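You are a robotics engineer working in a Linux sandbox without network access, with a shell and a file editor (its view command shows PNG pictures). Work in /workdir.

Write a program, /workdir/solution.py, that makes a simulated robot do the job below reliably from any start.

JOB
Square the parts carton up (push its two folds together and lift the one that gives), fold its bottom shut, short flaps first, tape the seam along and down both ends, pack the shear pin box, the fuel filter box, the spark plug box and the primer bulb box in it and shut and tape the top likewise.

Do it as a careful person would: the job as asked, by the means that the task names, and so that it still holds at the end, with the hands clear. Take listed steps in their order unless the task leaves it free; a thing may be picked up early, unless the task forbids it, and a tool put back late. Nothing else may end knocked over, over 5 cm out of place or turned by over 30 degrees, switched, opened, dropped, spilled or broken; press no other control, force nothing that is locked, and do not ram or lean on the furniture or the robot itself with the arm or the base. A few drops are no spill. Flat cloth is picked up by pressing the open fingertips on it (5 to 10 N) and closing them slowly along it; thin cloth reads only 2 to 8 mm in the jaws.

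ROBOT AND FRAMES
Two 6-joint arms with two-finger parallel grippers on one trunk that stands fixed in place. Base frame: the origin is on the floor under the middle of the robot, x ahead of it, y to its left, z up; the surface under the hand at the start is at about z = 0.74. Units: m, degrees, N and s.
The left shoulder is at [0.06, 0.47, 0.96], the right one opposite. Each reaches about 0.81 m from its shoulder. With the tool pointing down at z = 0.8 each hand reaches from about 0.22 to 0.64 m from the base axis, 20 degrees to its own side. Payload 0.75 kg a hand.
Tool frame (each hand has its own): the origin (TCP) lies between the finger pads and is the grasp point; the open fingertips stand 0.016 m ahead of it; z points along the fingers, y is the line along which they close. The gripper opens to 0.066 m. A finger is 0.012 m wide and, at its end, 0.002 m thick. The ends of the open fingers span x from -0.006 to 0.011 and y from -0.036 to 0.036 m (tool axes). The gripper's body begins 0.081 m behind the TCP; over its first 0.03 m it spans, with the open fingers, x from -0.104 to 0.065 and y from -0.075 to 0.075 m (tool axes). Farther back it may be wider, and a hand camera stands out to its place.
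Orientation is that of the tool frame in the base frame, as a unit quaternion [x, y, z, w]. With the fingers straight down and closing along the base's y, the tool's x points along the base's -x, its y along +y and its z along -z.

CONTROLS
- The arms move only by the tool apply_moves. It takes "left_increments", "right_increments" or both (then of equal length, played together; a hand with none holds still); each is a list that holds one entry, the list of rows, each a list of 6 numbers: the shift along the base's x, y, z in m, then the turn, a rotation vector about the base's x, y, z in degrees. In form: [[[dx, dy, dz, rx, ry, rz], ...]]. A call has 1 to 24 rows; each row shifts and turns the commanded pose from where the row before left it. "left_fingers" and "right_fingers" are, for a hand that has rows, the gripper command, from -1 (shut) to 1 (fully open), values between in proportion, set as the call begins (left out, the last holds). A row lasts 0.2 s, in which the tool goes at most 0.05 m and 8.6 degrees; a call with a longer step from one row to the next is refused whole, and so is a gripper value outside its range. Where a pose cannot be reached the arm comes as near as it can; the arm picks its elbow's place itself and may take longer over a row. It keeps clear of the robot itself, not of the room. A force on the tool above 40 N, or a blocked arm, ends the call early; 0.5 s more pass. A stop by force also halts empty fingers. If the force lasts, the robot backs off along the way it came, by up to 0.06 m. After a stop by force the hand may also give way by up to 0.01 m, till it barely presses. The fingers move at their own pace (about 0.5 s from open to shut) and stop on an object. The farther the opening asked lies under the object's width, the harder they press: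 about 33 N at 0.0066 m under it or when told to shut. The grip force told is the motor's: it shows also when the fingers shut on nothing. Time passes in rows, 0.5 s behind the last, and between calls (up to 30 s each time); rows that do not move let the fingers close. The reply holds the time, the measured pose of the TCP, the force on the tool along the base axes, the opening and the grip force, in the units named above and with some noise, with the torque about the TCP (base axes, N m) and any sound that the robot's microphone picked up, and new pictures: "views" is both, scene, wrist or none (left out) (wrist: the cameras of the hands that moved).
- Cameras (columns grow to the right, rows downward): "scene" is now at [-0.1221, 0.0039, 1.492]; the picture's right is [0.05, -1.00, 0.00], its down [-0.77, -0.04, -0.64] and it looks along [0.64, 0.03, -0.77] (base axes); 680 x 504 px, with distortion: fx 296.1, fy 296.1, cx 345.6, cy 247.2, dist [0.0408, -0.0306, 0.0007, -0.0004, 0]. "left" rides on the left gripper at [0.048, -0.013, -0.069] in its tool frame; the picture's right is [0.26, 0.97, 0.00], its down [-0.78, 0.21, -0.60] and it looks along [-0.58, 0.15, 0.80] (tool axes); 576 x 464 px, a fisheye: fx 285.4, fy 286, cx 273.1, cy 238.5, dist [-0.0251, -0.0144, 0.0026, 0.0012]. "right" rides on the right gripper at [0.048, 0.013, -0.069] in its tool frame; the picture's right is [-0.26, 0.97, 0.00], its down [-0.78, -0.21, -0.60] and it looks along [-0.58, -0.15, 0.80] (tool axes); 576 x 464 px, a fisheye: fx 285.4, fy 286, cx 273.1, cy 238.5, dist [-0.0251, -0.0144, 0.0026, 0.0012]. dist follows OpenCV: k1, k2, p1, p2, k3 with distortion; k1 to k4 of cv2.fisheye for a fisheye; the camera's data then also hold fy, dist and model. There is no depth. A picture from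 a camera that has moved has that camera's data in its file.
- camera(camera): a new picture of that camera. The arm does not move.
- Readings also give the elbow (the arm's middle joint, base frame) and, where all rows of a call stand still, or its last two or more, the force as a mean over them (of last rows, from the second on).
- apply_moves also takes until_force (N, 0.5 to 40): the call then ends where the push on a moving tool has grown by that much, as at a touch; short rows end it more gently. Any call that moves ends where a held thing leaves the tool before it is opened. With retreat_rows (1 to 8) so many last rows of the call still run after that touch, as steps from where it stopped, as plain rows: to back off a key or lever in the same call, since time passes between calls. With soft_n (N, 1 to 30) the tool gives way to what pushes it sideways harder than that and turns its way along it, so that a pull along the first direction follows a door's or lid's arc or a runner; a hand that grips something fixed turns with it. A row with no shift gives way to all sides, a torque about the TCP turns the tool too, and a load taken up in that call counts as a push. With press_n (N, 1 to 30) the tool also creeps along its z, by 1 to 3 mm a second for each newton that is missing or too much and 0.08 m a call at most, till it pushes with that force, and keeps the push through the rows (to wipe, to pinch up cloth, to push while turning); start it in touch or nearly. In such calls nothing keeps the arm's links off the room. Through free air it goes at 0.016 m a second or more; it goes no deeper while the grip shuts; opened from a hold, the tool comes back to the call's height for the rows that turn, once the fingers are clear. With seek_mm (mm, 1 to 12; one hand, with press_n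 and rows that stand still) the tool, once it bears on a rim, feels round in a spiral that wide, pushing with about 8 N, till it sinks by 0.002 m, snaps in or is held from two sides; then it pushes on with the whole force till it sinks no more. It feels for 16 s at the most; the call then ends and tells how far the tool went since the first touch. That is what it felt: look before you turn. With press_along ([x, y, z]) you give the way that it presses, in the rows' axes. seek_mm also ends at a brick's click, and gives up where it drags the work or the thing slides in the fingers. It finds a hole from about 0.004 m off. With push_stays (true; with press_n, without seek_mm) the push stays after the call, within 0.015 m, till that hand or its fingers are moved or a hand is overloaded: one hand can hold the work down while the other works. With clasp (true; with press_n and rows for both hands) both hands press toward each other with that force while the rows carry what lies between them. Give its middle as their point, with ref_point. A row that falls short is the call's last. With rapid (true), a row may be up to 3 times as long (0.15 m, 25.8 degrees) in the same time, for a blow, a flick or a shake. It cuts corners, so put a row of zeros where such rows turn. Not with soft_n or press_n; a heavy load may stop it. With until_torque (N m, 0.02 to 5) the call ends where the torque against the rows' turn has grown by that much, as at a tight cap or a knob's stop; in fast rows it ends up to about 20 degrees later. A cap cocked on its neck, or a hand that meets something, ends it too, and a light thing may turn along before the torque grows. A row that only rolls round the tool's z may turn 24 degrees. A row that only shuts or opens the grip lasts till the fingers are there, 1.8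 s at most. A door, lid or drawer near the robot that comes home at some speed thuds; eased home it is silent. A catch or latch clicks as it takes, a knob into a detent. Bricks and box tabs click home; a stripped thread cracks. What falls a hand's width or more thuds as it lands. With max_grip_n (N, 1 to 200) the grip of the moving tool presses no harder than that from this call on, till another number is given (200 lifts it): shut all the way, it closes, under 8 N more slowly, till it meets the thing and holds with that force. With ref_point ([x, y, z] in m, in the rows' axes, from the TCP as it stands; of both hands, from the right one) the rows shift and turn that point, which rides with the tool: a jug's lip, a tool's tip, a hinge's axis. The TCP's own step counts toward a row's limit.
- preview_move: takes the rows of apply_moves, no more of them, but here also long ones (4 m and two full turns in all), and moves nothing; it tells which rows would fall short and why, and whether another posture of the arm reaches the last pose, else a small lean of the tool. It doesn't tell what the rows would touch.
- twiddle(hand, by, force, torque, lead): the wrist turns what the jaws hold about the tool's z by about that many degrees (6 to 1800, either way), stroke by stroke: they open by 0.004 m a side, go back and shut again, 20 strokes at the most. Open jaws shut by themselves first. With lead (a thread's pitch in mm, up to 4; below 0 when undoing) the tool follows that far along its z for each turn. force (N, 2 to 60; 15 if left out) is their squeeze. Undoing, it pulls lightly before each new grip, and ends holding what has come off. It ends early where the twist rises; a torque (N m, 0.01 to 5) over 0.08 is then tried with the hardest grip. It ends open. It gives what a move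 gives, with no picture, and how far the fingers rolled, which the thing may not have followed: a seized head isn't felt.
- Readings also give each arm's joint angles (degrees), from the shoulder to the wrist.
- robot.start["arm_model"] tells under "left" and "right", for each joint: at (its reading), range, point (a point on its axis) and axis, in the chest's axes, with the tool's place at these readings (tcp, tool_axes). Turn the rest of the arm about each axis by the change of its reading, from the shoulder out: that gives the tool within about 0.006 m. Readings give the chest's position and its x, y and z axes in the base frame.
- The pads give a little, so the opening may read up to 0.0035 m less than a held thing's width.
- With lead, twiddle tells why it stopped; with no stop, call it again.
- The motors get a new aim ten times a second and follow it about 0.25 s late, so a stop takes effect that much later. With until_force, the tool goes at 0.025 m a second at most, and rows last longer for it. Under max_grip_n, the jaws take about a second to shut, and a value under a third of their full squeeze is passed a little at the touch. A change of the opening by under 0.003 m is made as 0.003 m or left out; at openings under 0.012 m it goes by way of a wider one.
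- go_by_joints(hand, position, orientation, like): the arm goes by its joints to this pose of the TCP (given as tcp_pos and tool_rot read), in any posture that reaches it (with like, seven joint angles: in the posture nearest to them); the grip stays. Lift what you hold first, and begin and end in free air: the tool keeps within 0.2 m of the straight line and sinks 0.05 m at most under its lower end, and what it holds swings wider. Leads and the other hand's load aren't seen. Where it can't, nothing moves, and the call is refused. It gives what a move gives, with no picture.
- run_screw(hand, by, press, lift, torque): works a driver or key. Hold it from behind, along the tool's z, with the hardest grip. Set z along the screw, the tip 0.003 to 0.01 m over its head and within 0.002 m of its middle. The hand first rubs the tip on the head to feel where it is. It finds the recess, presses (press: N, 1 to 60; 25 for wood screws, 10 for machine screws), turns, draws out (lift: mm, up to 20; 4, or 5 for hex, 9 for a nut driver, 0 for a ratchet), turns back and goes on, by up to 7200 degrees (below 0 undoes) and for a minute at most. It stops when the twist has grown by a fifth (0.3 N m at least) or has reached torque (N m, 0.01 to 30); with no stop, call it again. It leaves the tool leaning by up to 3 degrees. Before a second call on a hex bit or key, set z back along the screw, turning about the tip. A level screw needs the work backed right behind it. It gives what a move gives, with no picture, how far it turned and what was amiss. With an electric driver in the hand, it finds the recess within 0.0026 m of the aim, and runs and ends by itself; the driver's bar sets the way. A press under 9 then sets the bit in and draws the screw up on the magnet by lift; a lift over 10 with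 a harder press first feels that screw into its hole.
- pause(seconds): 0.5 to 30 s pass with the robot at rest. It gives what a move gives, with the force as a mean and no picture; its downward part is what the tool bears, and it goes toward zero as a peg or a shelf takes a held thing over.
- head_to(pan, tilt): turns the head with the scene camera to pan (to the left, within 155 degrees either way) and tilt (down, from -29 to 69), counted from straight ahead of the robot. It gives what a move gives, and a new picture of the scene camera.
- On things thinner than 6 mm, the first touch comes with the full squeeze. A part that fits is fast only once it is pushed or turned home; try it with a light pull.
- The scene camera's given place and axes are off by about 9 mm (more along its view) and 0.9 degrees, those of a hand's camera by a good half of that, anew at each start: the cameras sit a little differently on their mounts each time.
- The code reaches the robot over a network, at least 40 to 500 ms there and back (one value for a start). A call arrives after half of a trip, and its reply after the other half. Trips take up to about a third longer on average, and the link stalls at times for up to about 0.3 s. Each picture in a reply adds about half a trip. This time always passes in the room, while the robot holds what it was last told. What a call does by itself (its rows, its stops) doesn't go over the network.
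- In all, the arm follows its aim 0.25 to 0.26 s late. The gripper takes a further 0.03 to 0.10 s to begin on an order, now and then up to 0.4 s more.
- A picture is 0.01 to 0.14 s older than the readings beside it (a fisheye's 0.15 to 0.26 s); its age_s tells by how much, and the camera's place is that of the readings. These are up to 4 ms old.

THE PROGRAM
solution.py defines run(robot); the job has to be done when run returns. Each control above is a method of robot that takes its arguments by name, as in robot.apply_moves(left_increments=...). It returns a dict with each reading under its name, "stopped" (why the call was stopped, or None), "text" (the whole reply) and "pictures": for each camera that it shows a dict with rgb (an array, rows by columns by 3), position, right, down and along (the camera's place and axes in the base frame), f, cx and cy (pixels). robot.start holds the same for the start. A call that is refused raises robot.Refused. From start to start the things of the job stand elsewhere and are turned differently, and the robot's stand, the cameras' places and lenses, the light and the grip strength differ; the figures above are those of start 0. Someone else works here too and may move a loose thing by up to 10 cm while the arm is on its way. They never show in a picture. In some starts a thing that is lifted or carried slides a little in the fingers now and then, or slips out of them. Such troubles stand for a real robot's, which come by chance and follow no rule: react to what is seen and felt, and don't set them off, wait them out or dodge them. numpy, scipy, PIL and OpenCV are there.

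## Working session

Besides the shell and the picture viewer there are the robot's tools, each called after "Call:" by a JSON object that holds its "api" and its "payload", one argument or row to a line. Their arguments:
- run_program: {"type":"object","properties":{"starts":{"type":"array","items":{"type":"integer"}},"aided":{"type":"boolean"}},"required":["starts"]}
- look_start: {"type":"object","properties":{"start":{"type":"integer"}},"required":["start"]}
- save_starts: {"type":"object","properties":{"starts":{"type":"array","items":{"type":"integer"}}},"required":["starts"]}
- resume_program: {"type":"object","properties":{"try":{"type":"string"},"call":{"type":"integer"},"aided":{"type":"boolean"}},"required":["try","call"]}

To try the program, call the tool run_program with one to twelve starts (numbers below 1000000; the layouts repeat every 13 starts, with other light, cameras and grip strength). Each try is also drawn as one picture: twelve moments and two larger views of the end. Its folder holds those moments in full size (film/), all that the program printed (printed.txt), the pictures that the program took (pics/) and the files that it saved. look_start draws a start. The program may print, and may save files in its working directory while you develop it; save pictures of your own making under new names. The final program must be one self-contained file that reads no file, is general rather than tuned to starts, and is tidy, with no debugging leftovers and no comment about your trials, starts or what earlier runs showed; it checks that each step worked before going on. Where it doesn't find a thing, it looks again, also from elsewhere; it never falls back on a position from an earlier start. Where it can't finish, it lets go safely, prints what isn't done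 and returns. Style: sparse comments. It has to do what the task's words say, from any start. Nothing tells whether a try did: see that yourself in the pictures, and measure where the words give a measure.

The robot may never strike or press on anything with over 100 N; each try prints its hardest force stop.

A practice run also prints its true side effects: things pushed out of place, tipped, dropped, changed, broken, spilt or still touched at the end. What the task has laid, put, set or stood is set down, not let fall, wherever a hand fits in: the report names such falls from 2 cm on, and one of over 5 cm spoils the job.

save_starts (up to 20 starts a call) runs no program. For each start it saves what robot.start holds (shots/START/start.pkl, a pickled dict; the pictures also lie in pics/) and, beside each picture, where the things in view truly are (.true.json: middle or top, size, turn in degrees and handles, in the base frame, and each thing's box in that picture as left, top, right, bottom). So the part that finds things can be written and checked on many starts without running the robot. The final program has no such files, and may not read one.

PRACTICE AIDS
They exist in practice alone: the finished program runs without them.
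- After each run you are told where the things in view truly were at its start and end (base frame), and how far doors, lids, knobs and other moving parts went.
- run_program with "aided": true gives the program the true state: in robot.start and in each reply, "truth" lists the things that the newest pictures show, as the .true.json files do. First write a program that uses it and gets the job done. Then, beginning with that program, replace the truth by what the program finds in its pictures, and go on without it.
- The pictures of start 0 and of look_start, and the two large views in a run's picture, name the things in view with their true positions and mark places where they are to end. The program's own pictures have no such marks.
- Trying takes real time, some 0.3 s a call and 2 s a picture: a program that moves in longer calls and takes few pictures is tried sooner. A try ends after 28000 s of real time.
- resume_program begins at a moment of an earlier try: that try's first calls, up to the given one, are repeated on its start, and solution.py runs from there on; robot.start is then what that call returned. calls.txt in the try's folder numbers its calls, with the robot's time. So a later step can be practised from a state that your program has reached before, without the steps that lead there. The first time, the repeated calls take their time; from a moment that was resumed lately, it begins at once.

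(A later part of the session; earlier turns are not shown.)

```bash
cd /workdir; cat dev/plan.py
```

```text
from copy import copy
from work import *

# ---------------------------------------------------------------- planning


class Rehearsal(Motions):
    """Goes through motions without the robot, noting where they pass and how they strain the arms."""

    def __init__(self, scene):
        self.scene, self.arm, self.held = copy(scene), {h: Arm(h) for h in HANDS}, {h: GUN[:0] for h in HANDS}
        self.scene.boxes = dict(scene.boxes)
        self.passed, self.heard, self.strain, self.put_back = [], [], {}, {}
        for h in HANDS:
            self.arm[h].q = HOME

    def note(self, what, strain):
        self.strain[what] = max(self.strain.get(what, 0), strain)

    def cost(self):
        return sum(s * s for s in self.strain.values())

    def low(self, height):
        balls = np.concatenate(self.passed)
        return balls[balls[:, 2] - balls[:, 3] < self.scene.z + height]

    def passes(self, balls):
        self.passed.append(balls)
        self.note('leaflet', short_of(.025, gaps(self.scene.leaflet, balls).min()))
        for block in self.scene.loose():
            self.note('things', short_of(.006, gaps(block, balls).min()) / 2)
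        self.note('platform', short_of(.02, gaps(PLATFORM, balls).min()))

    def carton_is(self, **changes):
        super().carton_is(**changes)
        carton = self.scene.carton
        panels = carton.panels()
        points = np.concatenate([panels, (panels + np.roll(panels, 1, 1)) / 2]).reshape(-1, 3)
        self.passes(np.c_[points, np.zeros(len(points))])
        self.note('edge', short_of(.03, self.scene.inland(carton.c) - .055))

    def play(self, tracks, *_, **__):
        for h, track in tracks.items():
            arm, q = self.arm[h], np.array(track)[:, :6]
            bodies = np.array([self.body(h, stop) for stop in q])
            self.passes(bodies.reshape(-1, 4))
            self.note('table', short_of(.006, gaps(self.scene.table, bodies[:, -len(GRIPPER) - 4:]).min()))
            self.note('limits', short_of(8, min(map(margin, q))))
            self.note('stretch', short_of(24, q[:, 2].min() - BEND))
            self.note('wrist', max(np.abs(np.diff(q[:, 3], prepend=arm.q[3])).max() - 40, 0) / 20)
            if arm.load[0]:
                torque = max(weight_torques(h, s)[1] + arm.load[0] * norm((forward(h, s)[0] - shoulder(h))[:2]) for s in q)
                self.note('load', max(torque - 10.3, 0))
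                self.note('wrist', 2 * short_of(18, np.abs(q[:, 4]).min()))
            arm.q = q[-1]

    def travel(self, poses, **_):
        for h, to in poses.items():
            self.arm[h].q = self.angles(h, to)
        self.play({h: [self.arm[h].q] for h in poses})

    def anchor(self, hand, q):
        self.arm[hand].q = q

    def trace(self, paths, *_):
        return super().trace(paths, .05, 15)

    def pose(self, hand):
        return self.goal(hand)

    def width(self, hand):
        return 0

    def expect(self, *_):
        pass

    def settle(self, *_, **__):
        pass


def rehearse(scene, act, *args):
    trial = Rehearsal(scene)
    try:
        act(trial, *args)
    except Failed:
        trial.note('reach', 30)
    return trial


def best(scene, act, options, least=100):
    """Of (price, arguments) the arguments that are cheapest, counting the strain of acting on them."""
    chosen = None
    for price, args in sorted(options, key=lambda option: option[0]):
        if price >= least:
            break
        cost = price + rehearse(scene, act, *args).cost()
        if cost < least:
            least, chosen = cost, args
    return chosen


def places(x, y, yaw, *spans, price=0, more=()):
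    """Places round a preferred one, priced by their distance from it."""
    shifts = np.array(list(product(*(range(-n, n + 1) for n in spans))))
    return [(price + .012 * k @ k, (*vec(x, y, yaw) + k * (.015, .02, 8), *more)) for k in shifts]


def apart(points, most=8):
    """The first few of some points that lie apart from each other."""
    for _ in range(most):
        if len(points):
            yield points[0]
            points = points[norm(points - points[0]) > .04]


def setting_up(trial, x, y, yaw, upright):
    trial.carton_is(stance='lying', alpha=0, x=x, y=y, yaw=yaw)
    trial.square()
    trial.stand(*upright[:2])


def folding(trial, x, y, yaw, seal):
    trial.carton_is(stance='standing', alpha=38, x=x, y=y, yaw=yaw)
    trial.shear(x, y, yaw)
    trial.fold_short()
    trial.turn_by_flap(*seal)


def sealing(trial, x, y, yaw):
    for stance in ('sitting', 'standing'):
        trial.carton_is(stance=stance, alpha=90, x=x, y=y, yaw=yaw)
        if stance == 'sitting':
            trial.clasp(x, y, yaw)
            trial.fold_short()
        trial.fold_long()
        trial.holds_gun()
        trial.tape()
        trial.holds_nothing('right')


def lifting(trial, gun):
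    trial.scene.gun = gun
    trial.take_gun()
    trial.lay_gun(gun)


def next_drag(scene, to):
    """The longest stroke that drags the gun toward a place."""
    gun = scene.gun
    ways = [(2 * (1 - t) + tilt / 200 + abs(skew) / 20,
             (replace(gun.turned(t * wrap(to.yaw - gun.yaw)), c=gun.c + t * (to.c - gun.c)), aim(skew, tilt)))
            for t in (1, .75, .5, .25) for tilt in range(0, 61, 10) for skew in (0, -8, 8)]
    chosen = best(scene, Motions.drag_gun, ways, 5)
    if not chosen:
        raise Failed('the tape gun is out of reach')
    return chosen


def shifting(trial, hand, name, box, R, to):
    trial.put_box(hand, name, trial.take_box(hand, name, box, R), to, .05)


# where each box goes: along the seam, away from the hand that packs it, height of its bottom, and the tool's tilt
SLOTS = {'shear pin box': (-.026, .028, .008, 10), 'fuel filter box': (.022, -.024, .008, 0),
         'spark plug box': (.015, -.018, .044, 0), 'primer bulb box': (-.027, -.037, .008, 0)}


def slot(carton, hand, name, half):
    """The box as it lies in the carton, and the tool's orientation for setting it there."""
    along, away, bottom, tilt = SLOTS[name]
    a, m = carton.R[:, 0], -SIDE[hand] * carton.R[:, 1]
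    box = Block(vec(carton.x, carton.y, carton.table + bottom + half[2]) + along * a + away * m, rot(Z, heading(m)), half)
    lean = -np.sign(along) * np.clip((abs(along) - .016) / .0014, 0, 9)
    return box, rot(carton.R[:, 1], lean) @ aim(heading(m), tilt)


def headroom(carton, box):
    return carton.top[2] + .014 - box.c[2] + box.half[2]


def over_slot(carton, box, p, R):
    """From the pose that sets a box in the carton, the pose clear of the flaps where the hand waits."""
    return p + (headroom(carton, box) + .07) * Z, rot(R[:, 1], -20) @ R


def packing(trial, x, y, yaw, packer):
    trial.carton_is(stance='sitting', alpha=90, x=x, y=y, yaw=yaw)
    trial.splay()
    for name, hand in packer.items():
        box, R = slot(trial.scene.carton, hand, name, vec(*BOXES[name][1]) / 2)
        p = trial.grasp(box, R)[0]
        trial.travel({hand: over_slot(trial.scene.carton, box, p, R)})
        trial.follow({hand: [(p + headroom(trial.scene.carton, box) * Z, R), (p, R)]})


class Plan:
    """Where on the table each part of the job is done, and where the gun and the boxes wait meanwhile."""

    def __init__(self, scene):
        self.bare = copy(scene)
        self.bare.boxes, self.bare.gun = {}, None
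        self.seal = self.choose(sealing, places(.41, -.09, -14, 3, 6, 3))
        self.fold = self.choose(folding, places(.39, 0, -90, 3, 6, 2, more=[self.seal]))[:3]
        self.flat = self.choose(setting_up, places(.435, -.03, -90, 4, 6, 4, more=[self.fold]))[:3]
        rows = ('shear pin box', 'primer bulb box'), ('fuel filter box', 'spark plug box')
        nearer = [HANDS[int(sum(scene.boxes[name].c[1] for name in row) < 0)] for row in rows]
        for hands in (nearer, ['left'] * 2, ['right'] * 2):
            self.packer = {name: hand for row, hand in zip(rows, hands) for name in row}
            self.pack = self.choose(packing, places(.385, 0, 0, 3, 6, 3, more=[self.packer]))[:3]
            self.sweep(scene)
            trial = copy(scene)
            trial.boxes = {}
            for name in BOXES:
                spots = self.spots(trial, name, scene.boxes[name].c)
                if len(spots):
                    trial.boxes[name] = Block(spots[0], np.eye(3), scene.boxes[name].half)
            if len(trial.boxes) == len(BOXES):
                return
        raise Failed('there is no room to lay the boxes aside')

    def choose(self, act, options):
        chosen = best(self.bare, act, options)
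        if not chosen:
            raise Failed(f'no place on the table does for the {act.__name__}')
        return chosen

    def sweep(self, scene):
        flat, gun, trial = scene.carton, scene.gun, Rehearsal(self.bare)
        for t in np.linspace(0, 1, 13):
            trial.carton_is(x=flat.x + t * (self.flat[0] - flat.x), y=flat.y + t * (self.flat[1] - flat.y),
                            yaw=flat.yaw + t * wrap(self.flat[2] - flat.yaw))
        setting_up(trial, *self.flat, self.fold)
        folding(trial, *self.fold, self.seal)
        trial.clasp(*self.pack, flip=True)
        trial.splay()
        trial.clasp(*self.seal)
        sealing(trial, *self.seal)
        low, options = trial.low(.08), []
        for dx, dy, aside in product(np.arange(-.3, .1, .02), np.arange(-.2, .11, .02), (30, 40, 55)):
            c = gun.c + vec(dx, dy, 0)
            self.bare.gun = rest = Block(c, rot(Z, heading(c - shoulder('right')) - aside), gun.half)
            if scene.inland(c + np.array([ROLL, GRIP + .04 * X]) @ rest.R.T).min() > .025:
                crowded = short_of(.015, min(gaps(part, low).min() for part in self.bare.loose()))
                options.append((3 * np.hypot(dx, dy) + aside / 200 + 2 * crowded ** 2, (rest,)))
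        self.bare.gun = None
        self.rest, = self.choose(lifting, options)
        trial.scene.gun = gun
        for to in (self.rest, gun):
            while not trial.scene.gun.near(to, .01, 5):
                trial.drag_gun(*next_drag(trial.scene, to))
        lifting(trial, self.rest)
        self.swept, self.strain = trial.low(.046), trial.strain
        self.open_carton = Carton('sitting', scene.z, *self.pack, left=-50, right=-50)

    def spots(self, scene, name, near):
        """Where a box may wait, the near and roomy places first."""
        points = scene.level(.015)[::4, ::4].reshape(-1, 3)
        points = points[norm(points - shoulder(self.packer[name])) < .65]
        room = self.parking(scene, name, points)
        return points[room > 0][np.argsort((norm(points - near) - 10 * np.minimum(room, .025))[room > 0])]

    def parking(self, scene, name, points):
        """How much room a box has at each point, to wait there till it is packed; under zero is too little."""
        away = norm((points - shoulder(self.packer[name]))[:, :2])
        room = [(norm(points[:, None, :2] - self.swept[:, :2]) - self.swept[:, 3]).min(1) - .055,
                scene.inland(points) - .04, PLATFORM.distance(points) - .085, .575 - away, away - .23, .74 - np.abs(points[:, 1]),
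                self.open_carton.bounds().distance(points) - .11, scene.leaflet.distance(points) - .085,
                (scene.leaflet.c - points) @ scene.leaflet.R[:, 0] + .08]
        room += [2 * (block.distance(points) - .065) for block in scene.loose(name)]
        return np.min(room, 0)

    def shift(self, scene, name):
        """How to move a box to a place to wait, or with the other hand to where its packer reaches it."""
        box, packer = scene.boxes[name], self.packer[name]
        grips = [(tilt / 200 + abs(lean) / 25 + .5 * (b.half[1] > b.half[0]), b, rot(b.R[:, 0], lean) @ aim(b.yaw, tilt))
                 for b in box.quarters() if b.half[1] < .028 for tilt in range(0, 61, 15) for lean in (0, -15, 15)]
        points = scene.level(.015)[::6, ::6].reshape(-1, 3)
        room = [block.distance(points) for block in (scene.leaflet, *scene.loose())] + [np.abs(scene.off_flat(points))]
        points = points[(np.min(room, 0) > .05) & (scene.inland(points) > .04) & (points[:, 0] > .3)]
        between = points[np.argsort(np.max([norm(points - shoulder(h)) for h in HANDS], 0))]
        for hand, spots in ((packer, self.spots(scene, name, box.c)), (HANDS[packer == 'left'], between)):
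            costs = [price + rehearse(scene, Motions.take_box, hand, name, b, R).cost() for price, b, R in grips]
            ways = [(costs[i] + .05 * k + abs(twist) / 100,
                     (hand, name, *grips[i][1:], scene.resting(*p[:2], heading(p - shoulder(hand)) + twist, grips[i][1].half)))
                    for i in np.argsort(costs)[:5] for k, p in enumerate(apart(spots)) for twist in (0, -40, 40)]
            chosen = best(scene, shifting, ways, 3)
            if chosen:
                return chosen
        raise Failed(f'the {name} is out of reach')
```

```bash
cd /workdir; cat dev/job.py
```

```text
from plan import *

# ---------------------------------------------------------------- the job


class Job(Motions):
    """The steps in their order, each looked at before and after, and tried again where it has not worked."""
    plan = gun_place = last_seen = None

    def steps(self):
        return [('finding the things', self.get_ready),
                *((f'laying the {name} aside', self.park, name) for name in BOXES),
                ('laying the tape gun ready', lambda: self.bring_gun(self.plan.rest, .018, 6)),
                ('drawing the flat carton up', self.line_up),
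                ('squaring the carton', self.open_up),
                ('standing the carton up', self.stand_up),
                ('making the carton stay square', self.true_up),
                ('folding the short bottom flaps', self.shut_short),
                ('turning the carton for taping', self.turn_round),
                ('shutting and taping the bottom', self.seal),
                ('turning the carton over', lambda: self.carry(self.plan.pack)),
                ('spreading the top flaps', self.spread),
                *((f'packing the {name}', self.pack, name) for name in BOXES),
                ('moving the carton for taping', lambda: self.carry(self.plan.seal)),
                ('folding the short top flaps', self.shut_short),
                ('shutting and taping the top', self.seal),
                ('putting the tape gun back', lambda: self.bring_gun(self.gun_place, .028, 14)),
                ('taking the hands away', self.go_home, *HANDS)]

    def persist(self, act, done, tries=3, hands=HANDS):
        for _ in range(tries):
            trouble = 'it does not come out right'
            try:
                act()
            except Failed as failure:
                trouble = str(failure)
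                self.withdraw(*hands)
            if done():
                return
            print('not yet:', trouble)
        raise Failed(trouble)

    def ensure(self, done, act, tries=3, hands=HANDS):
        if not done():
            self.persist(act, done, tries, hands)

    def rise(self, h):
        """Straight up out of whatever the hand is in; then the controller's aim is taken up anew."""
        arm = self.arm[h]
        for _ in range(3):
            p, R = self.goal(h)
            up = p + np.clip(self.scene.z + .3 + .1 * (h == 'right' and self.scene.handled == 'tape gun') - p[2], .02, .2) * Z
            try:
                if margin(inverse(h, up, R, arm.q)) > 0:
                    self.move(h, up)
                else:
                    self.play(self.between({h: arm.q}, {h: arm.q - vec(0, 18, 0, 0, 0, 0)}))
                return self.anchor(h, arm.q)
            except Failed:
                pass

    def withdraw(self, *hands):
        """After a mishap: get clear, and put back what is still held."""
        self.call('pause', seconds=1.5)
        with suppress(Stopped):
            self.play({h: [self.joints(h)] for h in hands}, hold=3)
        for h in hands[::-1]:
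            put_back = self.put_back.get(h)
            if put_back and len(self.held[h]) and self.width(h) > .012:
                try:
                    put_back()
                    continue
                except Failed:
                    pass
            self.holds_nothing(h)
            with suppress(Stopped):
                self.let_go(h, to=opening(self.width(h) + .03))
            self.rise(h)
        self.scene.handled = None

    def pick_box(self, hand, name, box, R):
        inhand = self.take_box(hand, name, box, R)

        def put_back():
            self.rise(hand)
            self.lay_box(hand, name, inhand, self.scene.boxes[name])

        self.put_back[hand] = put_back
        return inhand

    def lay_box(self, hand, name, inhand, to):
        p, R = self.holding(inhand, to)
        self.travel({hand: (p + HOVER * Z, R)}, hold=0)
        self.put_box(hand, name, self.see_held(hand, name, inhand), to, .05)

    def search(self, find, what, near, views=None, hands=HANDS):
        """Look for a thing where it is expected, then from other sides, then all over the table."""
        def look_at(target, dip=50):
            views = self.watch(target, hands, dip)
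            return find(views) if views else None

        found = views and find(views) or look_at(near) or look_at(near, 70)
        for x, y in product((.38, .58), (-.35, 0, .35)):
            if not found:
                glimpse = look_at(vec(x, y, self.scene.z))
                found = glimpse and look_at(glimpse.c)
        self.expect(found, f'the {what} is not found')
        return found

    def see_box(self, name, views=None):
        was = self.scene.boxes.get(name)
        near = was.c if was else vec(.45, 0, self.scene.z)
        self.scene.boxes[name] = self.search(lambda views: self.scene.find_box(name, views), name, near, views, self.facing(near))
        return self.scene.boxes[name]

    def see_held(self, hand, name, inhand):
        view, = self.look(hand)
        p, R = view.tool
        seen = self.scene.find_held(name, view, Block(p + R @ inhand.c, R @ inhand.R, inhand.half))
        if not seen:
            return inhand
        return Block(inhand.c + ((seen.c - p) @ R - inhand.c) * (1, 0, .5), R.T @ seen.R, inhand.half)

    def facing(self, point):
        return [h for h in HANDS if SIDE[h] * point[1] > -.15]

    def see_gun(self, views=None):
        near = self.scene.gun or self.plan and self.plan.rest
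        self.scene.gun = self.search(self.scene.find_gun, 'tape gun', near.c if near else vec(.45, -.35, self.scene.z),
                                     views, ['right'])
        return self.scene.gun

    def gun_is_there(self):
        gun = self.scene.gun
        seen = self.scene.fit_gun(self.look('right'), (*gun.c[:2], gun.yaw))
        return seen and seen.near(gun, .008, 4)

    def see_carton(self, *free, hands=HANDS):
        """The carton as it should be now, or else as it was when last seen."""
        def find(views):
            carton, share = self.scene.fit_carton(views, self.scene.carton, *free)
            guesses = [(carton,), (self.last_seen,), (replace(carton, left=30, right=30), 'left', 'right')]
            for guess in guesses[:2 + (carton.stance != 'lying')]:
                if share < .93:
                    carton, share = max((carton, share), self.scene.fit_carton(views, *guess, *free), key=lambda f: f[1])
            self.views = views
            return carton if share > .88 else None

        self.scene.carton = self.last_seen = self.search(find, 'carton', self.scene.carton.c, None, hands)
        return self.scene.carton

    def is_taped(self):
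        self.carton_is(left=90, right=90)
        carton = self.see_carton()
        a, lid = carton.R[:, 0], carton.top + .004 * Z
        for out in (a, -a):
            self.views += self.face(lid + LONG * out - .03 * Z, out)
        ends = [self.scene.tape_on(self.views, lid + LONG * out - .01 * Z, -Z, out, .026).mean() for out in (a, -a)]
        return min(ends) > .8 and self.scene.tape_on(self.views, lid - .088 * a, a, Z, .176).mean() > .9

    def get_ready(self):
        views = survey(self)
        self.take_stock(views, *calibrate(views))

    def take_stock(self, views, calibration, points):
        for h, (offset, mount) in zip(HANDS, calibration):
            arm = self.arm[h]
            arm.offset, arm.mount, arm.q = offset, mount, arm.q + offset
        scene = self.scene = Scene(views, points)
        scene.carton = self.search(scene.find_flat, 'flat carton', vec(.4, 0, scene.z), views)
        scene.z, self.last_seen = scene.carton.table, scene.carton
        self.gun_place = self.see_gun(views)
        for name in BOXES:
            self.see_box(name, views)
        self.plan = Plan(scene)

    def box_below(self, hand, name):
        was, seen = self.scene.boxes[name], self.scene.find_box(name, self.look(hand))
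        self.expect(seen, f'the {name} has been moved')
        alike = [b for b in seen.quarters() if (b.half[0] > b.half[1]) == (was.half[0] > was.half[1])]
        self.scene.boxes[name] = max(alike, key=lambda b: b.R[:, 0] @ was.R[:, 0])
        return self.scene.boxes[name]

    def packing_grip(self, name, carton):
        hand, box = self.plan.packer[name], self.scene.boxes[name]
        to, R = slot(carton, hand, name, box.half)
        return best(self.scene, Motions.take_box, [(0, (hand, name, b, b.R @ to.R.T @ R)) for b in (box, box.turned(180))], .5)

    def park(self, name):
        """Lay a box where it is out of the way and can be taken as it is to lie in the carton."""
        def parked():
            box = self.see_box(name)
            return self.plan.parking(self.scene, name, box.c[None])[0] > -.006 and self.packing_grip(name, self.plan.open_carton)

        def shift():
            hand, _, box, R, to = self.plan.shift(self.scene, name)
            self.lay_box(hand, name, self.pick_box(hand, name, box, R), to)

        self.ensure(parked, shift, 5)

    def bring_gun(self, to, *within):
        self.ensure(lambda: self.see_gun().near(to, *within), lambda: self.drag_gun(*next_drag(self.scene, to)), 6, ['right'])

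    def line_up(self):
        x, y, yaw = self.plan.flat

        def stroke():
            flat = self.scene.carton
            twist = np.clip(wrap(yaw - flat.yaw), -60, 60)
            ways = [(0, (HANDS, x, y, flat.yaw + twist)), (1, (HANDS, x, y, flat.yaw))]
            ways += [(2, ([h], (x + flat.x) / 2, (y + flat.y) / 2, flat.yaw)) for h in HANDS]
            chosen = best(self.scene, Motions.slide, ways)
            self.expect(chosen, 'the flat carton is out of reach')
            self.slide(*chosen)

        self.ensure(lambda: self.see_carton().near(self.plan.flat), stroke, 8)

    def open_up(self):
        def square():
            if self.scene.carton.alpha < 10:
                self.line_up()
            self.square()

        self.persist(square, lambda: self.see_carton('alpha').alpha > 35)

    def stand_up(self):
        self.persist(lambda: self.stand(*self.plan.fold[:2]), lambda: self.see_carton('alpha').stance == 'standing')

    def true_up(self):
        self.persist(lambda: self.shear(*self.plan.fold), lambda: self.see_carton('alpha').alpha > 82)
        self.carton_is(alpha=90)

    def shut_short(self):
        self.persist(self.fold_short, lambda: self.see_carton('short', 'left', 'right').short > 50)

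    def turn_round(self):
        self.persist(lambda: self.turn_by_flap(*self.plan.seal), lambda: self.see_carton('left', 'right').near(self.plan.seal))

    def seal(self):
        def lay_down():
            self.rise('right')
            self.lay_gun(self.plan.rest)

        def take_gun():
            self.bring_gun(self.plan.rest, .03, 12)
            self.put_back['right'] = lay_down
            self.take_gun()

        def shut_and_tape():
            nonlocal whole
            if not self.scene.carton.near(self.plan.seal, .025, 10):
                self.carry(self.plan.seal, self.scene.carton.stance)
            self.fold_long()
            carton = self.see_carton(hands=['right'])
            self.expect(carton.near(self.plan.seal, .035, 14) and min(carton.left, carton.right) > 70, 'the long flaps are not shut')
            self.persist(take_gun, lambda: len(self.held['right']), 4, ['right'])
            whole |= self.tape()
            self.lay_gun(self.plan.rest)
            self.leave_lid()

        whole = False
        self.persist(shut_and_tape, lambda: self.is_taped() and whole, 4)

    def carry(self, place, stance='sitting'):
        self.persist(lambda: self.clasp(*place, flip=self.scene.carton.stance != stance),
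                     lambda: self.see_carton('left', 'right').near(place) and self.scene.carton.stance == stance)

    def spread(self):
        self.persist(self.splay, lambda: max(self.see_carton('left', 'right').left, self.scene.carton.right) < -25)

    def pack(self, name):
        hand = self.plan.packer[name]

        def put_in():
            carton = self.scene.carton
            self.see_box(name)
            if not self.packing_grip(name, carton):
                self.park(name)
            inhand = self.pick_box(*self.packing_grip(name, carton))
            to = slot(carton, hand, name, inhand.half)[0]
            self.shift(hand, .04 * Z, hold=0)
            self.travel({hand: over_slot(carton, to, *self.holding(inhand, to))})
            self.put_box(hand, name, self.see_held(hand, name, inhand), to, headroom(carton, to))

        def is_in():
            to = slot(self.scene.carton, hand, name, self.scene.boxes[name].half)[0]
            views = self.watch(self.scene.carton.c, [hand], 74, .3)
            self.see_carton('left', 'right')
            return self.scene.is_packed(name, views + self.views, to)

        self.persist(put_in, is_in)
        del self.scene.boxes[name]


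def run(robot):
    job = Job(robot)
    steps = job.steps()
    for k, (what, act, *args) in enumerate(steps):
        try:
            act(*args)
        except Exception as trouble:
            print(f'stopped while {what}: {trouble}')
            print('not done:', '; '.join(step[0] for step in steps[k:]))
            with suppress(Exception):
                job.withdraw(*HANDS)
            return
    print('the carton is packed, shut and taped')
```

```bash
cd /workdir; sed -n 108,152p dev/core.py; sed -n 318,326p dev/work.py; cat dev/drive.py; cat dev/ed.py; cat rep.sh cfg.sh
```

```text
def other_wrist(q):
    return q * (1, 1, 1, 1, -1, 1) + (0, 0, 0, 180, 0, 180)


def inverse(hand, p, R, near=None):
    """Joint angles nearest to `near` (wrist bent down without it), or None beyond the arm's length."""
    s, w = SIDE[hand], p - R[:, 2] * HAND - shoulder(hand)
    d = norm(w)
    if not .05 < d < UPPER + FORE - 1e-4:
        return None
    q1 = -s * heading(w)
    q2 = np.degrees(np.arctan2(np.hypot(w[0], w[1]), w[2])
                    - np.arccos((UPPER ** 2 + d * d - FORE ** 2) / (2 * UPPER * d))) - BEND
    q3 = 180 - np.degrees(np.arccos((UPPER ** 2 + FORE ** 2 - d * d) / (2 * UPPER * FORE))) + BEND
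    M = (rot(Z, -s * q1) @ rot(Y, q2 + q3 - 90)).T @ R @ LEVEL.T
    q = vec(q1, q2, q3, -s * np.degrees(np.arctan2(M[1, 0], -M[2, 0])),
            np.degrees(np.arccos(np.clip(M[0, 0], -1, 1))), -s * np.degrees(np.arctan2(M[0, 1], M[0, 2])))
    if near is None:
        return q
    return min((near + wrap(a - near) for a in (q, other_wrist(q))), key=lambda a: norm(a - near))


def margin(q):
    return -99 if q is None else min((q - LIMITS[:, 0]).min(), (LIMITS[:, 1] - q).min())


def weight_torques(hand, q):
    p, R, axes, at = chain(hand, q)
    top, elbow, wrist = at[1:4]
    masses = [(.8, top + .7 * (elbow - top), 1), (.35, elbow + .4 * (wrist - elbow), 2),
              (.4, elbow + .8 * (wrist - elbow), 3), (.25, wrist + .04 * R[:, 2], 4),
              (.55, wrist + R @ vec(-.01, 0, .1), 5)]
    return sum((axes * np.cross(c - at, -9.81 * m * Z)).sum(1) * (np.arange(6) <= last) for m, c, last in masses)


def trail(hand, q, way):
    """How far the soft joints rest from their command, given the way each last moved."""
    load = weight_torques(hand, q)
    sag = vec(0, .11, -.41, 0, .1, 0) + vec(0, .19, .133, .94, .5, 0) * load
    return sag - way * (vec(.17, .55, .3, .2, .2, .25) + vec(0, .078, 0, 0, 0, 0) * np.abs(load))


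STIFFNESS = vec(2.75, 4.6, 4.0, 1.25, 1.4, .4)
FREE = np.zeros(6)

    def shear(self, x, y, yaw):
        """Work the corner creases by the two long flaps till the tube stays square."""
        start = self.scene.carton

        def pose(h, t, alpha, up=0):
            a, m, _ = rot(Z, start.yaw + t * wrap(yaw - start.yaw)).T
            centre = start.top + t * vec(x - start.x, y - start.y, 0) + (FLAP - .012 + up) * Z
            wall = .07 * (cosd(alpha) * a + sind(alpha) * m) + .002 * m
            return centre + SIDE[h] * (wall - .045 * a), aim(heading(SIDE[h] * a), 40)
"""dev driver: CFG file decides where to resume; checkpoints after each step"""
import glob,traceback,sys
from dbg import *
import job,plan,work,see,unfold
from job import *
STRICT.clear()
def f3(c): return f"{c.stance[:3]} ({c.x*1e3:.0f},{c.y*1e3:.0f},{c.yaw:.1f}) a{c.alpha:.0f} s{c.short:.0f} l{c.left:.0f} r{c.right:.0f}"
SAID=[0]
def say(*a):
    log('   >',f'[{BOT[0].api.n}]',*a); SAID[0]+=1
    if SAID[0]>14: raise KeyError('too many retries')
job.print=say
_fc=Scene.fit_carton
BOT=[None]; VERB=[0]
def fit_carton(self,views,guess,*free):
    c,s=_fc(self,views,guess,*free); b=BOT[0]; T=b.api.truth
    g=lambda *ns:'/'.join(f"{T[n]['now']:.0f}" if n in T else '?' for n in ns); e='top' if c.stance=='sitting' else 'bottom'
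    log(f'   [{b.api.n}] fit {f3(c)} d({(c.x-guess.x)*1e3:.0f},{(c.y-guess.y)*1e3:.0f},{c.yaw-guess.yaw:.1f}) q{s:.2f} | a{g("left wall")} s{g(f"left {e} flap",f"right {e} flap")} l{g(f"front {e} flap",f"back {e} flap")}') if VERB[0] or 'short' in free or s<.92 or np.hypot(c.x-guess.x,c.y-guess.y)>.008 or abs(c.yaw-guess.yaw)>3 else 0
    pickle.dump((views,guess,free,c,dict(T)),open(f'fit{b.api.n:04d}.pkl','wb'))
    return c,s
Scene.fit_carton=fit_carton
_it=Job.is_taped
def tabs(scene,views,c):
    a=c.R[:,0]; lid=c.top+.004*Z
    s=lambda f:''.join('#' if k else '.' for k in f)
    return ' '.join([s(scene.tape_on(views,lid+LONG*o-.002*Z,-Z,o,.07)[::2]) for o in (a,-a)]+[f'{scene.tape_on(views,lid-.09*a,a,Z,.18).mean():.2f}'])
def is_taped(self):
    from PIL import Image
    r=_it(self); c=self.scene.carton; pickle.dump((self.views,c,self.scene),open(f'walls{self.api.n}.pkl','wb'))
    log(f'   [{self.api.n}] taped',r,tabs(self.scene,self.views,c),''.join(w[0] for l in self.heard for w in l[7:].split(', '))[-40:]); self.heard.clear()
    Image.fromarray(unfold.unfold(self.views,c)).save(f'walls{self.api.n}.png'); return r
Job.is_taped=is_taped
_sh=Job.see_held
def see_held(self,h,name,inhand):
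    look=self.look; got=[]
    self.look=lambda *a: got.extend(look(*a)) or got
    try:
        r=_sh(self,h,name,inhand); d=(r.c-inhand.c)*1e3; w=turn_of(r.R@inhand.R.T)[1]
        if r is inhand or norm(d)>3.5 or abs(w)>4: log(f'   [{self.api.n}] held',name[:5],'unseen' if r is inhand else (d.round(),round(w)))
        return r
    finally: del self.look; pickle.dump((got,name,inhand,self.scene),open(f'held{self.api.n}.pkl','wb'))
Job.see_held=see_held
_ip=Scene.is_packed
def is_packed(self,name,views,box):
    from PIL import Image
    b=BOT[0]; r=_ip(self,name,views,box); pickle.dump((name,views,box,self),open(f'in{b.api.n}.pkl','wb')); Image.fromarray(views[0].rgb).save(f'in{b.api.n}.png')
    t=b.api.truth.get(name); c=b.api.truth.get('inside')
    if t and c:
        d=(np.array(t['centre'])-np.array(c['top']))@self.carton.R-(box.c-self.carton.c)@self.carton.R
        log(f'   [{b.api.n}] in',name[:5],r,(d[:2]*1e3).round(),round((t['centre'][2]-.74-box.half[2])*1e3),round(wrap(t['yaw']-box.yaw,180)),t.get('tilt',''))
    return r
Scene.is_packed=is_packed
import hashlib,copy as _copy
LOOKS=[]; _look=Robot.look
def look(self,*hands):
    vs=_look(self,*hands); o=[]
    for v in vs: w=_copy.copy(v); w.rgb=hashlib.md5(np.ascontiguousarray(v.rgb)).hexdigest(); o.append(w)
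    s=self.scene; LOOKS.append((self.api.n,o,s and (s.carton,s.gun,dict(s.boxes),s.z))); return vs
Robot.look=look
def looks(run):
    """{call: (views, scene)} of an earlier run"""
    from PIL import Image
    d='/workdir/runs/'+run; L,scene=pickle.load(open(d+'/looks.pkl','rb')); pics={}; out={}
    for f in glob.glob(d+'/pics/*.png'): a=np.array(Image.open(f).convert('RGB')); pics[hashlib.md5(a).hexdigest()]=a
    for n,vs,st in L:
        for v in vs: v.rgb=pics.get(v.rgb)
        s=_copy.copy(scene)
        if st: s.carton,s.gun,s.boxes,s.z=st
        out[n]=vs,s
    return out
def run(robot):
    cfg=json.load(open('/workdir/dev/cfg.json')); b=BOT[0]=Job(Spy(robot)); first=0
    S=int(os.getcwd().split('start')[-1].split('_')[0])
    try: go(b,cfg,S)
    except Exception as e:
        log('FAILED',WHAT[0],'|',e,'|',' < '.join(f'{t.name}:{t.lineno}' for t in traceback.extract_tb(e.__traceback__)[::-1][:6])); shot(b,'fail'); brief(b,'at')
    finally: pickle.dump((LOOKS,b.scene),open('looks.pkl','wb'))
WHAT=['']
def go(b,cfg,S):
    first=0
    FILM[:]=cfg.get('film',[])
    if cfg.get('pre'): exec(cfg['pre'],{**globals(),'b':b,'S':S})
    if cfg.get('cal'):
        d='/workdir/runs/009_start0' if S==0 else f'/workdir/runs/052_start{S}'
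        b.arm,b.api.n,b.api.truth,_=pickle.load(open(d+'/ck_cal.pkl','rb'))
        from data import load
        v,T,cal,pts=load(S)
        for h in HANDS: b.arm[h].q=b.arm[h].q-b.arm[h].offset
        b.take_stock(v,cal,pts); first=1; save(b,1)
    elif cfg.get('run'):
        first=cfg['step']; st,b.api.n,b.api.truth=pickle.load(open(f"/workdir/runs/{cfg['run']}_start{S}/ck{cfg.get('ck',first):02d}.pkl",'rb'))
        b.__dict__.update(st)
        if cfg.get('replan'): exec(cfg['replan'])
    for i,(what,act,*args) in enumerate(b.steps()):
        if i<first: continue
        if i>=cfg.get('stop',99): break
        WHAT[0]=what; act(*args)
        save(b,i+1,what)
        if cfg.get('snap',1) and i>0 and (i>=6 or cfg.get('snap')==2): shot(b,f'{i:02d}')
def shot(b,tag):
    from PIL import Image
    Image.fromarray(b.api.camera(camera='scene')['pictures']['scene']['rgb']).save(f's{b.api.n:04d}_{tag}_scene.png')
def save(b,i,what=''):
    b.call('pause',seconds=.5)
    pickle.dump(({k:v for k,v in b.__dict__.items() if k not in('api','reply','views','put_back')},b.api.n,b.api.truth),open(f'ck{i:02d}.pkl','wb'))
    open('ck.txt','a').write(f"{i}:{b.api.n} "); log(f"ck{i} {b.api.n}") if i in (1,5,7,10,13,15,19,22,24) or VERB[0] else 0
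    if i==1:
        P=b.plan; f=lambda p:f'({p[0]:.3f},{p[1]:.3f},{p[2]:.0f})'
        log('   flat',f(P.flat),'fold',f(P.fold),'seal',f(P.seal),'pack',f(P.pack),''.join(h[0] for h in P.packer.values()),'rest',((P.rest.c-b.gun_place.c)[:2]*100).round().astype(int),round(P.rest.yaw),{k:round(float(v),1) for k,v in P.strain.items() if v>.3})
def once(b):
    p=Job.persist; Job.persist=lambda s,a,d,tries=3,hands=HANDS:p(s,a,d,1 if hands is HANDS else tries,hands)
def trace_tape(b,cams=('left','right')):
    """log every play while the gun is held"""
    import inspect
    from PIL import Image
    play=Robot.play
    def p(self,tracks,*a,**k):
        n0=len(self.heard); play(self,tracks,*a,**k)
        if self is b and any(f.function.startswith('tape') for f in inspect.stack()[1:6]):
            c=b.scene.carton; grip=GUN_GRIP; top=c.top+.002*Z
            o=[]
            for P,R in (b.pose('right'),b.goal('right')):
                r=(P+R@((ROLLER-GRIP)@grip)-top)@c.R; u=(R@grip.T)[:,0]@c.R
                o.append(f"s{r[0]*1e3:.0f} m{r[1]*1e3:.0f} z{r[2]*1e3:.0f} p{np.degrees(np.arctan2(u[2],-u[0])):.0f}")
            l=(b.spot('left',TIP)-top)@c.R
            if 'right' in tracks or VERB[0]: log(f"   [{b.api.n}] {o[0]} | {o[1]} F{np.round(b.reply['right_force']@c.R).astype(int)} w{b.width('right')*1e3:.1f} {' '.join(x[7:] for x in self.heard[n0:])}")
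            if cams and 'right' in tracks and abs(int(o[0].split()[0][1:]))<135 and int(o[0].split()[2][1:])<-25:
                vs=b.look(*cams); pickle.dump((vs,c),open(f'tp{b.api.n:04d}.pkl','wb'))
                for v in vs: Image.fromarray(v.rgb).save(f'tp{b.api.n:04d}_{v.hand}.png')
    Job.play=p
def film(b,name,first=0):
    """a scene picture and the carton's true pose after every play within a motion"""
    import inspect
    play=Robot.play; n=[0]
    def p(self,tracks,*a,**k):
        play(self,tracks,*a,**k)
        if self is b and any(f.function==name for f in inspect.stack(0)[1:6]):
            n[0]+=1
            if n[0]>first:
                shot(b,name); T=b.api.fresh; w=next((T[k] for k in T if k.endswith('wall')),{}); i=T.get('inside',{})
                log(f"   [{b.api.n}]",i.get('top'),i.get('yaw'),np.round(w.get('axis',0),2),*[f"{k[0]}{k.split()[1][0]}{T[k]['now']:.0f}" for k in T if k.endswith('flap') and abs(T[k]['now'])>3],*[f"{h[0]} e{((b.pose(h)[0]-b.goal(h)[0])*1e3).round().astype(int)} w{b.width(h)*1e3:.1f}" for h in tracks])
    Job.play=p
import inspect
_call=Robot.call; FILM=[]
def call(self,name,**k):
    """every call goes to trace.txt; a scene picture after stops and in the motions named in FILM"""
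    r=_call(self,name,**k)
    if self is BOT[0] and name!='pause':
        st=[f for f in inspect.stack(0)[1:10] if f.function not in('play','follow','both','move','travel','shift','roll','mind_stop')]
        where='<'.join(f'{f.function}:{f.lineno}' for f in st[:2]); j=lambda v:','.join(str(int(round(x))) for x in v); o=f"[{self.api.n}] {where}"
        for h in HANDS:
            if h+'_increments' in k or k.get('hand')==h:
                o+=f" |{h[0]} q{j(self.joints(h))} e{j((self.pose(h)[0]-self.goal(h)[0])*1e3)} F{j(r[h+'_force'])} w{self.width(h)*1e3:.1f}"
        o+=' '+' '.join(l[7:] for l in r['text'].splitlines() if l.startswith('heard'))
        odd=r['stopped'] or 'out of reach' in r['text']
        if odd: log('     ',o)
        if odd or st[0].function in FILM and self.scene.carton.stance in FILM:
            shot(self,st[0].function); T=self.api.fresh; i=T.get('inside',{})
            o+=f" || {i.get('top')} {i.get('yaw')} "+' '.join(f"{k[0]}{k.split()[1][0]}{T[k]['now']:.0f}" for k in T if k.endswith('flap') and abs(T[k]['now'])>3 and (k.split()[1]=='top')==(self.scene.carton.stance=='sitting'))
        open('trace.txt','a').write(o+'\n')
    return r
Robot.call=call
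def sub(f,a,b,n=1):
    s=open(f).read(); assert s.count(a)>=1,(f,a); open(f,'w').write(s.replace(a,b) if n==0 else s.replace(a,b,n))
def cut(f,a,b,new):
    s=open(f).read(); i=s.index(a); j=s.index(b,i+1) if b else len(s); open(f,'w').write(s[:i]+new+s[j:])
#!/bin/bash
# logs of the newest run (all its starts)
cd /workdir; N=$(ls runs | tail -1 | cut -c1-3); for d in $(ls -d runs/${1:-$N}_* | sort -V); do echo "== $d"; cut -c1-${2:-170} $d/out.txt; done
#!/bin/bash
# cfg.sh cal [stop] | cfg.sh RUN STEP [stop] | cfg.sh new [snap]
if [ "$1" = cal ]; then echo "{\"cal\":1,\"stop\":${2:-99}}"; elif [ "$1" = new ]; then echo "{\"snap\":${2:-1}}"; else echo "{\"run\":\"$1\",\"step\":$2,\"stop\":${3:-99}}"; fi > /workdir/dev/cfg.json
```

```bash
cd /workdir; ./rep.sh 087 170 | tail -130
```

```text
   [721] taped False ..........######## ..........######## 0.12 
   > [721] not yet: the long flaps are not shut
   [754] fit sit (413,7,-15.3) a90 s79 l90 r90 d(18,56,8.0) q0.94 | a91 s118/95 l90/-3
   [766] fit sit (415,7,-18.5) a90 s79 l90 r90 d(2,0,-3.1) q0.89 | a91 s86/95 l50/-3
   [766] fit sit (415,7,-18.0) a90 s79 l90 r90 d(-0,-0,0.4) q0.89 | a91 s86/95 l50/-3
   [766] fit sit (415,7,-18.5) a90 s79 l90 r90 d(2,0,-3.1) q0.89 | a91 s86/95 l50/-3
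   [773] taped False ..........######## ..........######## 0.11 
   > [773] not yet: the long flaps are not shut
   [807] fit sit (413,5,-15.6) a90 s79 l90 r90 d(20,55,7.0) q0.94 | a91 s118/95 l91/-6
   [819] fit sit (415,8,-18.2) a90 s79 l90 r90 d(2,3,-2.6) q0.89 | a91 s86/95 l50/-6
   [819] fit sit (415,7,-18.5) a90 s79 l90 r90 d(-0,-1,-0.3) q0.89 | a91 s86/95 l50/-6
   [819] fit sit (415,8,-18.2) a90 s79 l90 r90 d(2,3,-2.6) q0.89 | a91 s86/95 l50/-6
   [826] taped False ..........######## ..........######## 0.11 
   > [826] not yet: the long flaps are not shut
FAILED shutting and taping the top | the long flaps are not shut | persist:41 < seal:262 < go:97 < run:74
[827] at l [ 310  332 1061] e[-2  2  0] F[-2  1  0] w66 | r [252  59 892] e[-1  0  6] F[-2 -9 -1] w66
== runs/087_start4
ck1 46
   flat (0.450,-0.030,-90) fold (0.390,0.000,-90) seal (0.380,-0.070,-22) pack (0.385,0.000,0) rrll rest [0 0] -31 {'table': 2.0}
  !! call 118 stopped in row 3 (left hand): the held thing left the tool; the commanded pose is now the measured one
      [118] take_box:218<pick_box:82 |l q37,34,85,0,61,91 e-2,0,-1 F-4,3,-1 w11.0 
   > [130] not yet: stopped in row 3 (left hand): the held thing left the tool; the commanded pose is now the measured one
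ck5 185
ck7 217
   [243] fit lyi (455,-16,-91.0) a44 s0 l0 r0 d(6,-6,-0.3) q0.98 | a43 s0/-0 l1/0
   [261] fit sta (400,1,-92.5) a48 s0 l0 r0 d(10,1,-1.5) q0.96 | a47 s0/-0 l1/-5
ck10 277
  !! call 286 stopped in row 4 (left hand): the held thing left the tool; the commanded pose is now the measured one
      [286] let_go:191<fold_short:366 |l q44,28,88,13,55,-141 e0,1,-1 F-3,3,-1 w17.9 |r q43,28,87,13,56,-145 e-1,-1,-1 F-4,-4,-1 w17.5 
   [295] fit sta (394,-1,-88.6) a90 s87 l-0 r3 d(-1,0,-0.3) q0.97 | a88 s96/96 l-0/-5
   [311] fit sta (390,-70,-22.0) a90 s87 l2 r-2 d(10,0,-0.0) q0.98 | a87 s96/96 l-0/-5
   [328] fit sta (389,-62,-19.4) a90 s87 l90 r90 d(-1,8,2.6) q0.97 | a91 s96/96 l91/91
  !! call 375 heard: snap
   [397] taped True ###############... #################. 1.00 rrrrrrrrrrrrrrrs
ck13 398
ck15 426
   [461] in shear True [ 3. -0.] 8 1 10
   [494] in fuel  True [0. 4.] 13 0 48
   [531] in spark True [-35.  -0.] 31 -1 81
   [552] held prime (array([-0.,  0., -1.]), 24)
   [564] fit sit (374,-10,-0.0) a90 s0 l-49 r-49 d(-1,-8,-0.3) q0.96 | a91 s-1/1 l-49/-50
   [564] in prime True [ 10. -24.] 16 -89 91
ck19 565
  !! call 597 stopped in row 4 (left hand): the held thing left the tool; the commanded pose is now the measured one
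      [597] let_go:191<fold_short:366 |l q59,39,91,46,28,-93 e2,2,-2 F-3,2,2 w17.7 |r q38,36,95,38,21,-64 e1,1,3 F-1,0,4 w19.2 
   [609] fit sit (382,-75,-23.3) a90 s100 l-49 r-48 d(-0,-3,-1.4) q0.97 | a91 s97/96 l-49/-50
  !! call 668 heard: rip, snap, rip
  !! call 672 heard: snap
   [694] taped True ################## ################## 1.00 rrrrrrrrrrrrrsrrrs
   > [694] not yet: it does not come out right
  !! call 742 heard: snap, rip
  !! call 756 heard: rip, snap, rip
  !! call 760 heard: snap
   [782] taped True ################## ################## 1.00 rsrrrrrrrrrrrrsrrrs
   > [782] not yet: it does not come out right
  !! call 840 heard: rip, snap, rip
  !! call 844 heard: snap
   [866] taped True ################## ################## 1.00 rrrrrrrrrrrrrrrsrrrs
   > [866] not yet: it does not come out right
  !! call 924 heard: rip, snap, rip
  !! call 928 heard: snap
   [950] taped True ################## ################## 1.00 rrrrrrrrrrrrrrsrrrs
   > [950] not yet: it does not come out right
FAILED shutting and taping the top | it does not come out right | persist:41 < seal:262 < go:97 < run:74
[951] at l [ 313  334 1061] e[0 4 0] F[0 1 1] w66 | r [241  -5 886] e[-1  1 -1] F[-1 -3 -1] w66
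== runs/087_start8
ck1 46
   flat (0.435,-0.030,-90) fold (0.390,0.000,-90) seal (0.395,-0.050,-22) pack (0.385,0.000,0) rrll rest [0 0] -24 {'table': 1.4}
   [146] held prime (array([-5.,  0.,  1.]), 2)
ck5 154
ck7 187
   [232] fit sta (400,7,-88.9) a47 s0 l0 r0 d(10,7,1.3) q0.95 | a46 s0/-0 l0/-5
ck10 248
  !! call 257 stopped in row 4 (right hand): the held thing left the tool; the commanded pose is now the measured one
      [257] let_go:191<fold_short:366 |l q44,28,88,13,55,-141 e1,1,-2 F-2,3,0 w17.4 |r q44,27,88,13,56,-144 e0,0,-1 F0,1,0 w17.8 
   [266] fit sta (392,-4,-88.8) a90 s78 l-0 r0 d(-0,-1,0.3) q0.97 | a88 s96/96 l-1/-5
   [295] fit sta (394,-50,-17.5) a90 s78 l90 r90 d(-4,4,3.7) q0.96 | a91 s96/96 l91/91
  !! call 341 heard: snap
   [363] taped True ###############... #################. 1.00 rrrrrrrrrrrrrs
ck13 364
ck15 392
  !! call 411 stopped in row 6 (right hand): the held thing left the tool; the commanded pose is now the measured one
      [411] put_in:282<persist:34 |r q15,-3,121,17,47,-26 e45,-353,-14 F-2,-1,-1 w17.0 
   [427] in shear False [   4. -361.] 10 -68 90
   > [427] not yet: stopped in row 6 (right hand): the held thing left the tool; the commanded pose is now the measured one
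   [458] held shear (array([-3.,  0., -3.]), 22)
   [471] in shear True [30.  3.] -6 -1 1
   [506] in fuel  True [-2. -1.] 28 0 1
   [541] in spark True [-2. -1.] 64 1 0
  !! call 557 stopped in row 3 (right hand): the held thing left the tool; the commanded pose is now the measured one
      [557] take_box:218<pick_box:82 |r q17,48,57,8,76,-6 e-1,0,5 F2,1,-1 w15.2 
   [574] in prime False [ 218. -228.] 0 -57 0
   > [574] not yet: stopped in row 3 (right hand): the held thing left the tool; the commanded pose is now the measured one
   [594] held prime (array([-1.,  0., -0.]), 9)
   [608] fit sit (383,-26,5.2) a90 s0 l-51 r-45 d(0,-14,4.7) q0.95 | a91 s-1/1 l-50/-49
   [608] in prime True [  4. -12.] 8 5 14
ck19 609
  !! call 640 stopped in row 3 (right hand): the force on the tool passed its limit at 40 N 
      [640] settle:352<fold_short:364 |l q57,37,94,49,28,-98 e2,-1,2 F1,0,2 w66.0 |r q39,37,87,33,24,-58 e4,7,25 F2,1,5 w66.0 
   [653] fit sit (392,-48,-20.3) a90 s63 l-51 r-46 d(-3,4,0.9) q0.96 | a91 s80/68 l-50/-49
  !! call 661 stopped in row 19 (right hand): the force on the tool passed its limit at 40 N 
      [661] fold_long:417<shut_and_tape:253 |l q31,42,78,62,63,-110 e23,23,-7 F0,3,0 w66.0 |r q42,21,117,80,18,-102 e1,-19,-11 F-2,-3,4 w66.0 
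   [674] fit sit (400,-25,-17.9) a90 s63 l90 r90 d(8,22,2.4) q0.80 | a91 s80/68 l-12/-7
   [674] fit sit (401,-22,-17.5) a90 s63 l90 r90 d(1,4,0.4) q0.80 | a91 s80/68 l-12/-7
   [674] fit sit (398,-37,-13.6) a90 s63 l-51 r-46 d(6,10,6.7) q0.86 | a91 s80/68 l-12/-7
   [681] taped False ..........######## ...........####### 0.03 
   > [681] not yet: stopped in row 19 (right hand): the force on the tool passed its limit at 40 N (the readings are from after the stop); the commanded pose is now the m
  !! call 707 stopped in row 20 (right hand): the force on the tool passed its limit at 40 N 
      [707] fold_long:417<shut_and_tape:253 |l q31,44,75,61,64,-109 e23,24,-8 F0,2,0 w66.0 |r q41,21,117,84,18,-105 e0,-19,-11 F-2,-5,4 w66.0 
   [720] fit sit (406,-29,-18.9) a90 s63 l90 r90 d(12,24,2.3) q0.80 | a91 s80/68 l-11/-6
   [720] fit sit (406,-28,-18.4) a90 s63 l90 r90 d(-0,2,0.5) q0.80 | a91 s80/68 l-11/-6
   [720] fit sit (404,-28,-18.1) a90 s63 l-10 r-3 d(9,24,3.1) q0.96 | a91 s80/68 l-11/-6
   [727] taped False ..........######## ..........######## 0.00 
   > [727] not yet: stopped in row 20 (right hand): the force on the tool passed its limit at 40 N (the readings are from after the stop); the commanded pose is now the m
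  !! call 735 stopped in row 20 (right hand): the force on the tool passed its limit at 40 N 
      [735] fold_long:417<shut_and_tape:253 |l q28,40,81,62,62,-112 e22,23,-5 F-1,2,0 w66.0 |r q41,25,110,73,21,-96 e4,-20,-11 F-2,-4,4 w66.0 
   [748] fit sit (414,-1,-16.7) a90 s63 l90 r90 d(10,27,1.3) q0.81 | a91 s80/68 l-11/-5
   [748] fit sit (414,-0,-16.6) a90 s63 l90 r90 d(1,1,0.1) q0.80 | a91 s80/68 l-11/-5
   [748] fit sit (411,-2,-15.4) a90 s63 l-10 r-3 d(8,26,2.7) q0.96 | a91 s80/68 l-11/-5
   [755] taped False ...........####### ..........######## 0.04 
   > [755] not yet: stopped in row 20 (right hand): the force on the tool passed its limit at 40 N (the readings are from after the stop); the commanded pose is now the m
  !! call 781 stopped in row 19 (right hand): the force on the tool passed its limit at 40 N 
      [781] fold_long:417<shut_and_tape:253 |l q31,44,74,60,65,-109 e24,23,-6 F1,0,-1 w66.0 |r q41,21,117,82,18,-103 e1,-19,-11 F-1,-4,5 w66.0 
   [794] fit sit (408,-26,-19.1) a90 s63 l90 r90 d(11,25,2.0) q0.80 | a91 s80/68 l-11/-5
   [794] fit sit (409,-26,-19.7) a90 s63 l90 r90 d(1,-0,-0.6) q0.80 | a91 s80/68 l-11/-5
   [794] fit sit (405,-25,-18.8) a90 s63 l-7 r-3 d(9,26,2.2) q0.96 | a91 s80/68 l-11/-5
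   [801] taped False ..........######## ..........######## 0.01 
   > [801] not yet: stopped in row 19 (right hand): the force on the tool passed its limit at 40 N (the readings are from after the stop); the commanded pose is now the m
FAILED shutting and taping the top | stopped in row 19 (right hand): the force on the tool passed its limit at 40 N (the readings are from after the stop); the commanded 
[802] at l [ 310  332 1060] e[-2  2 -1] F[2 0 1] w66 | r [249  41 891] e[-1  1  2] F[-1 -2 -1] w66
```

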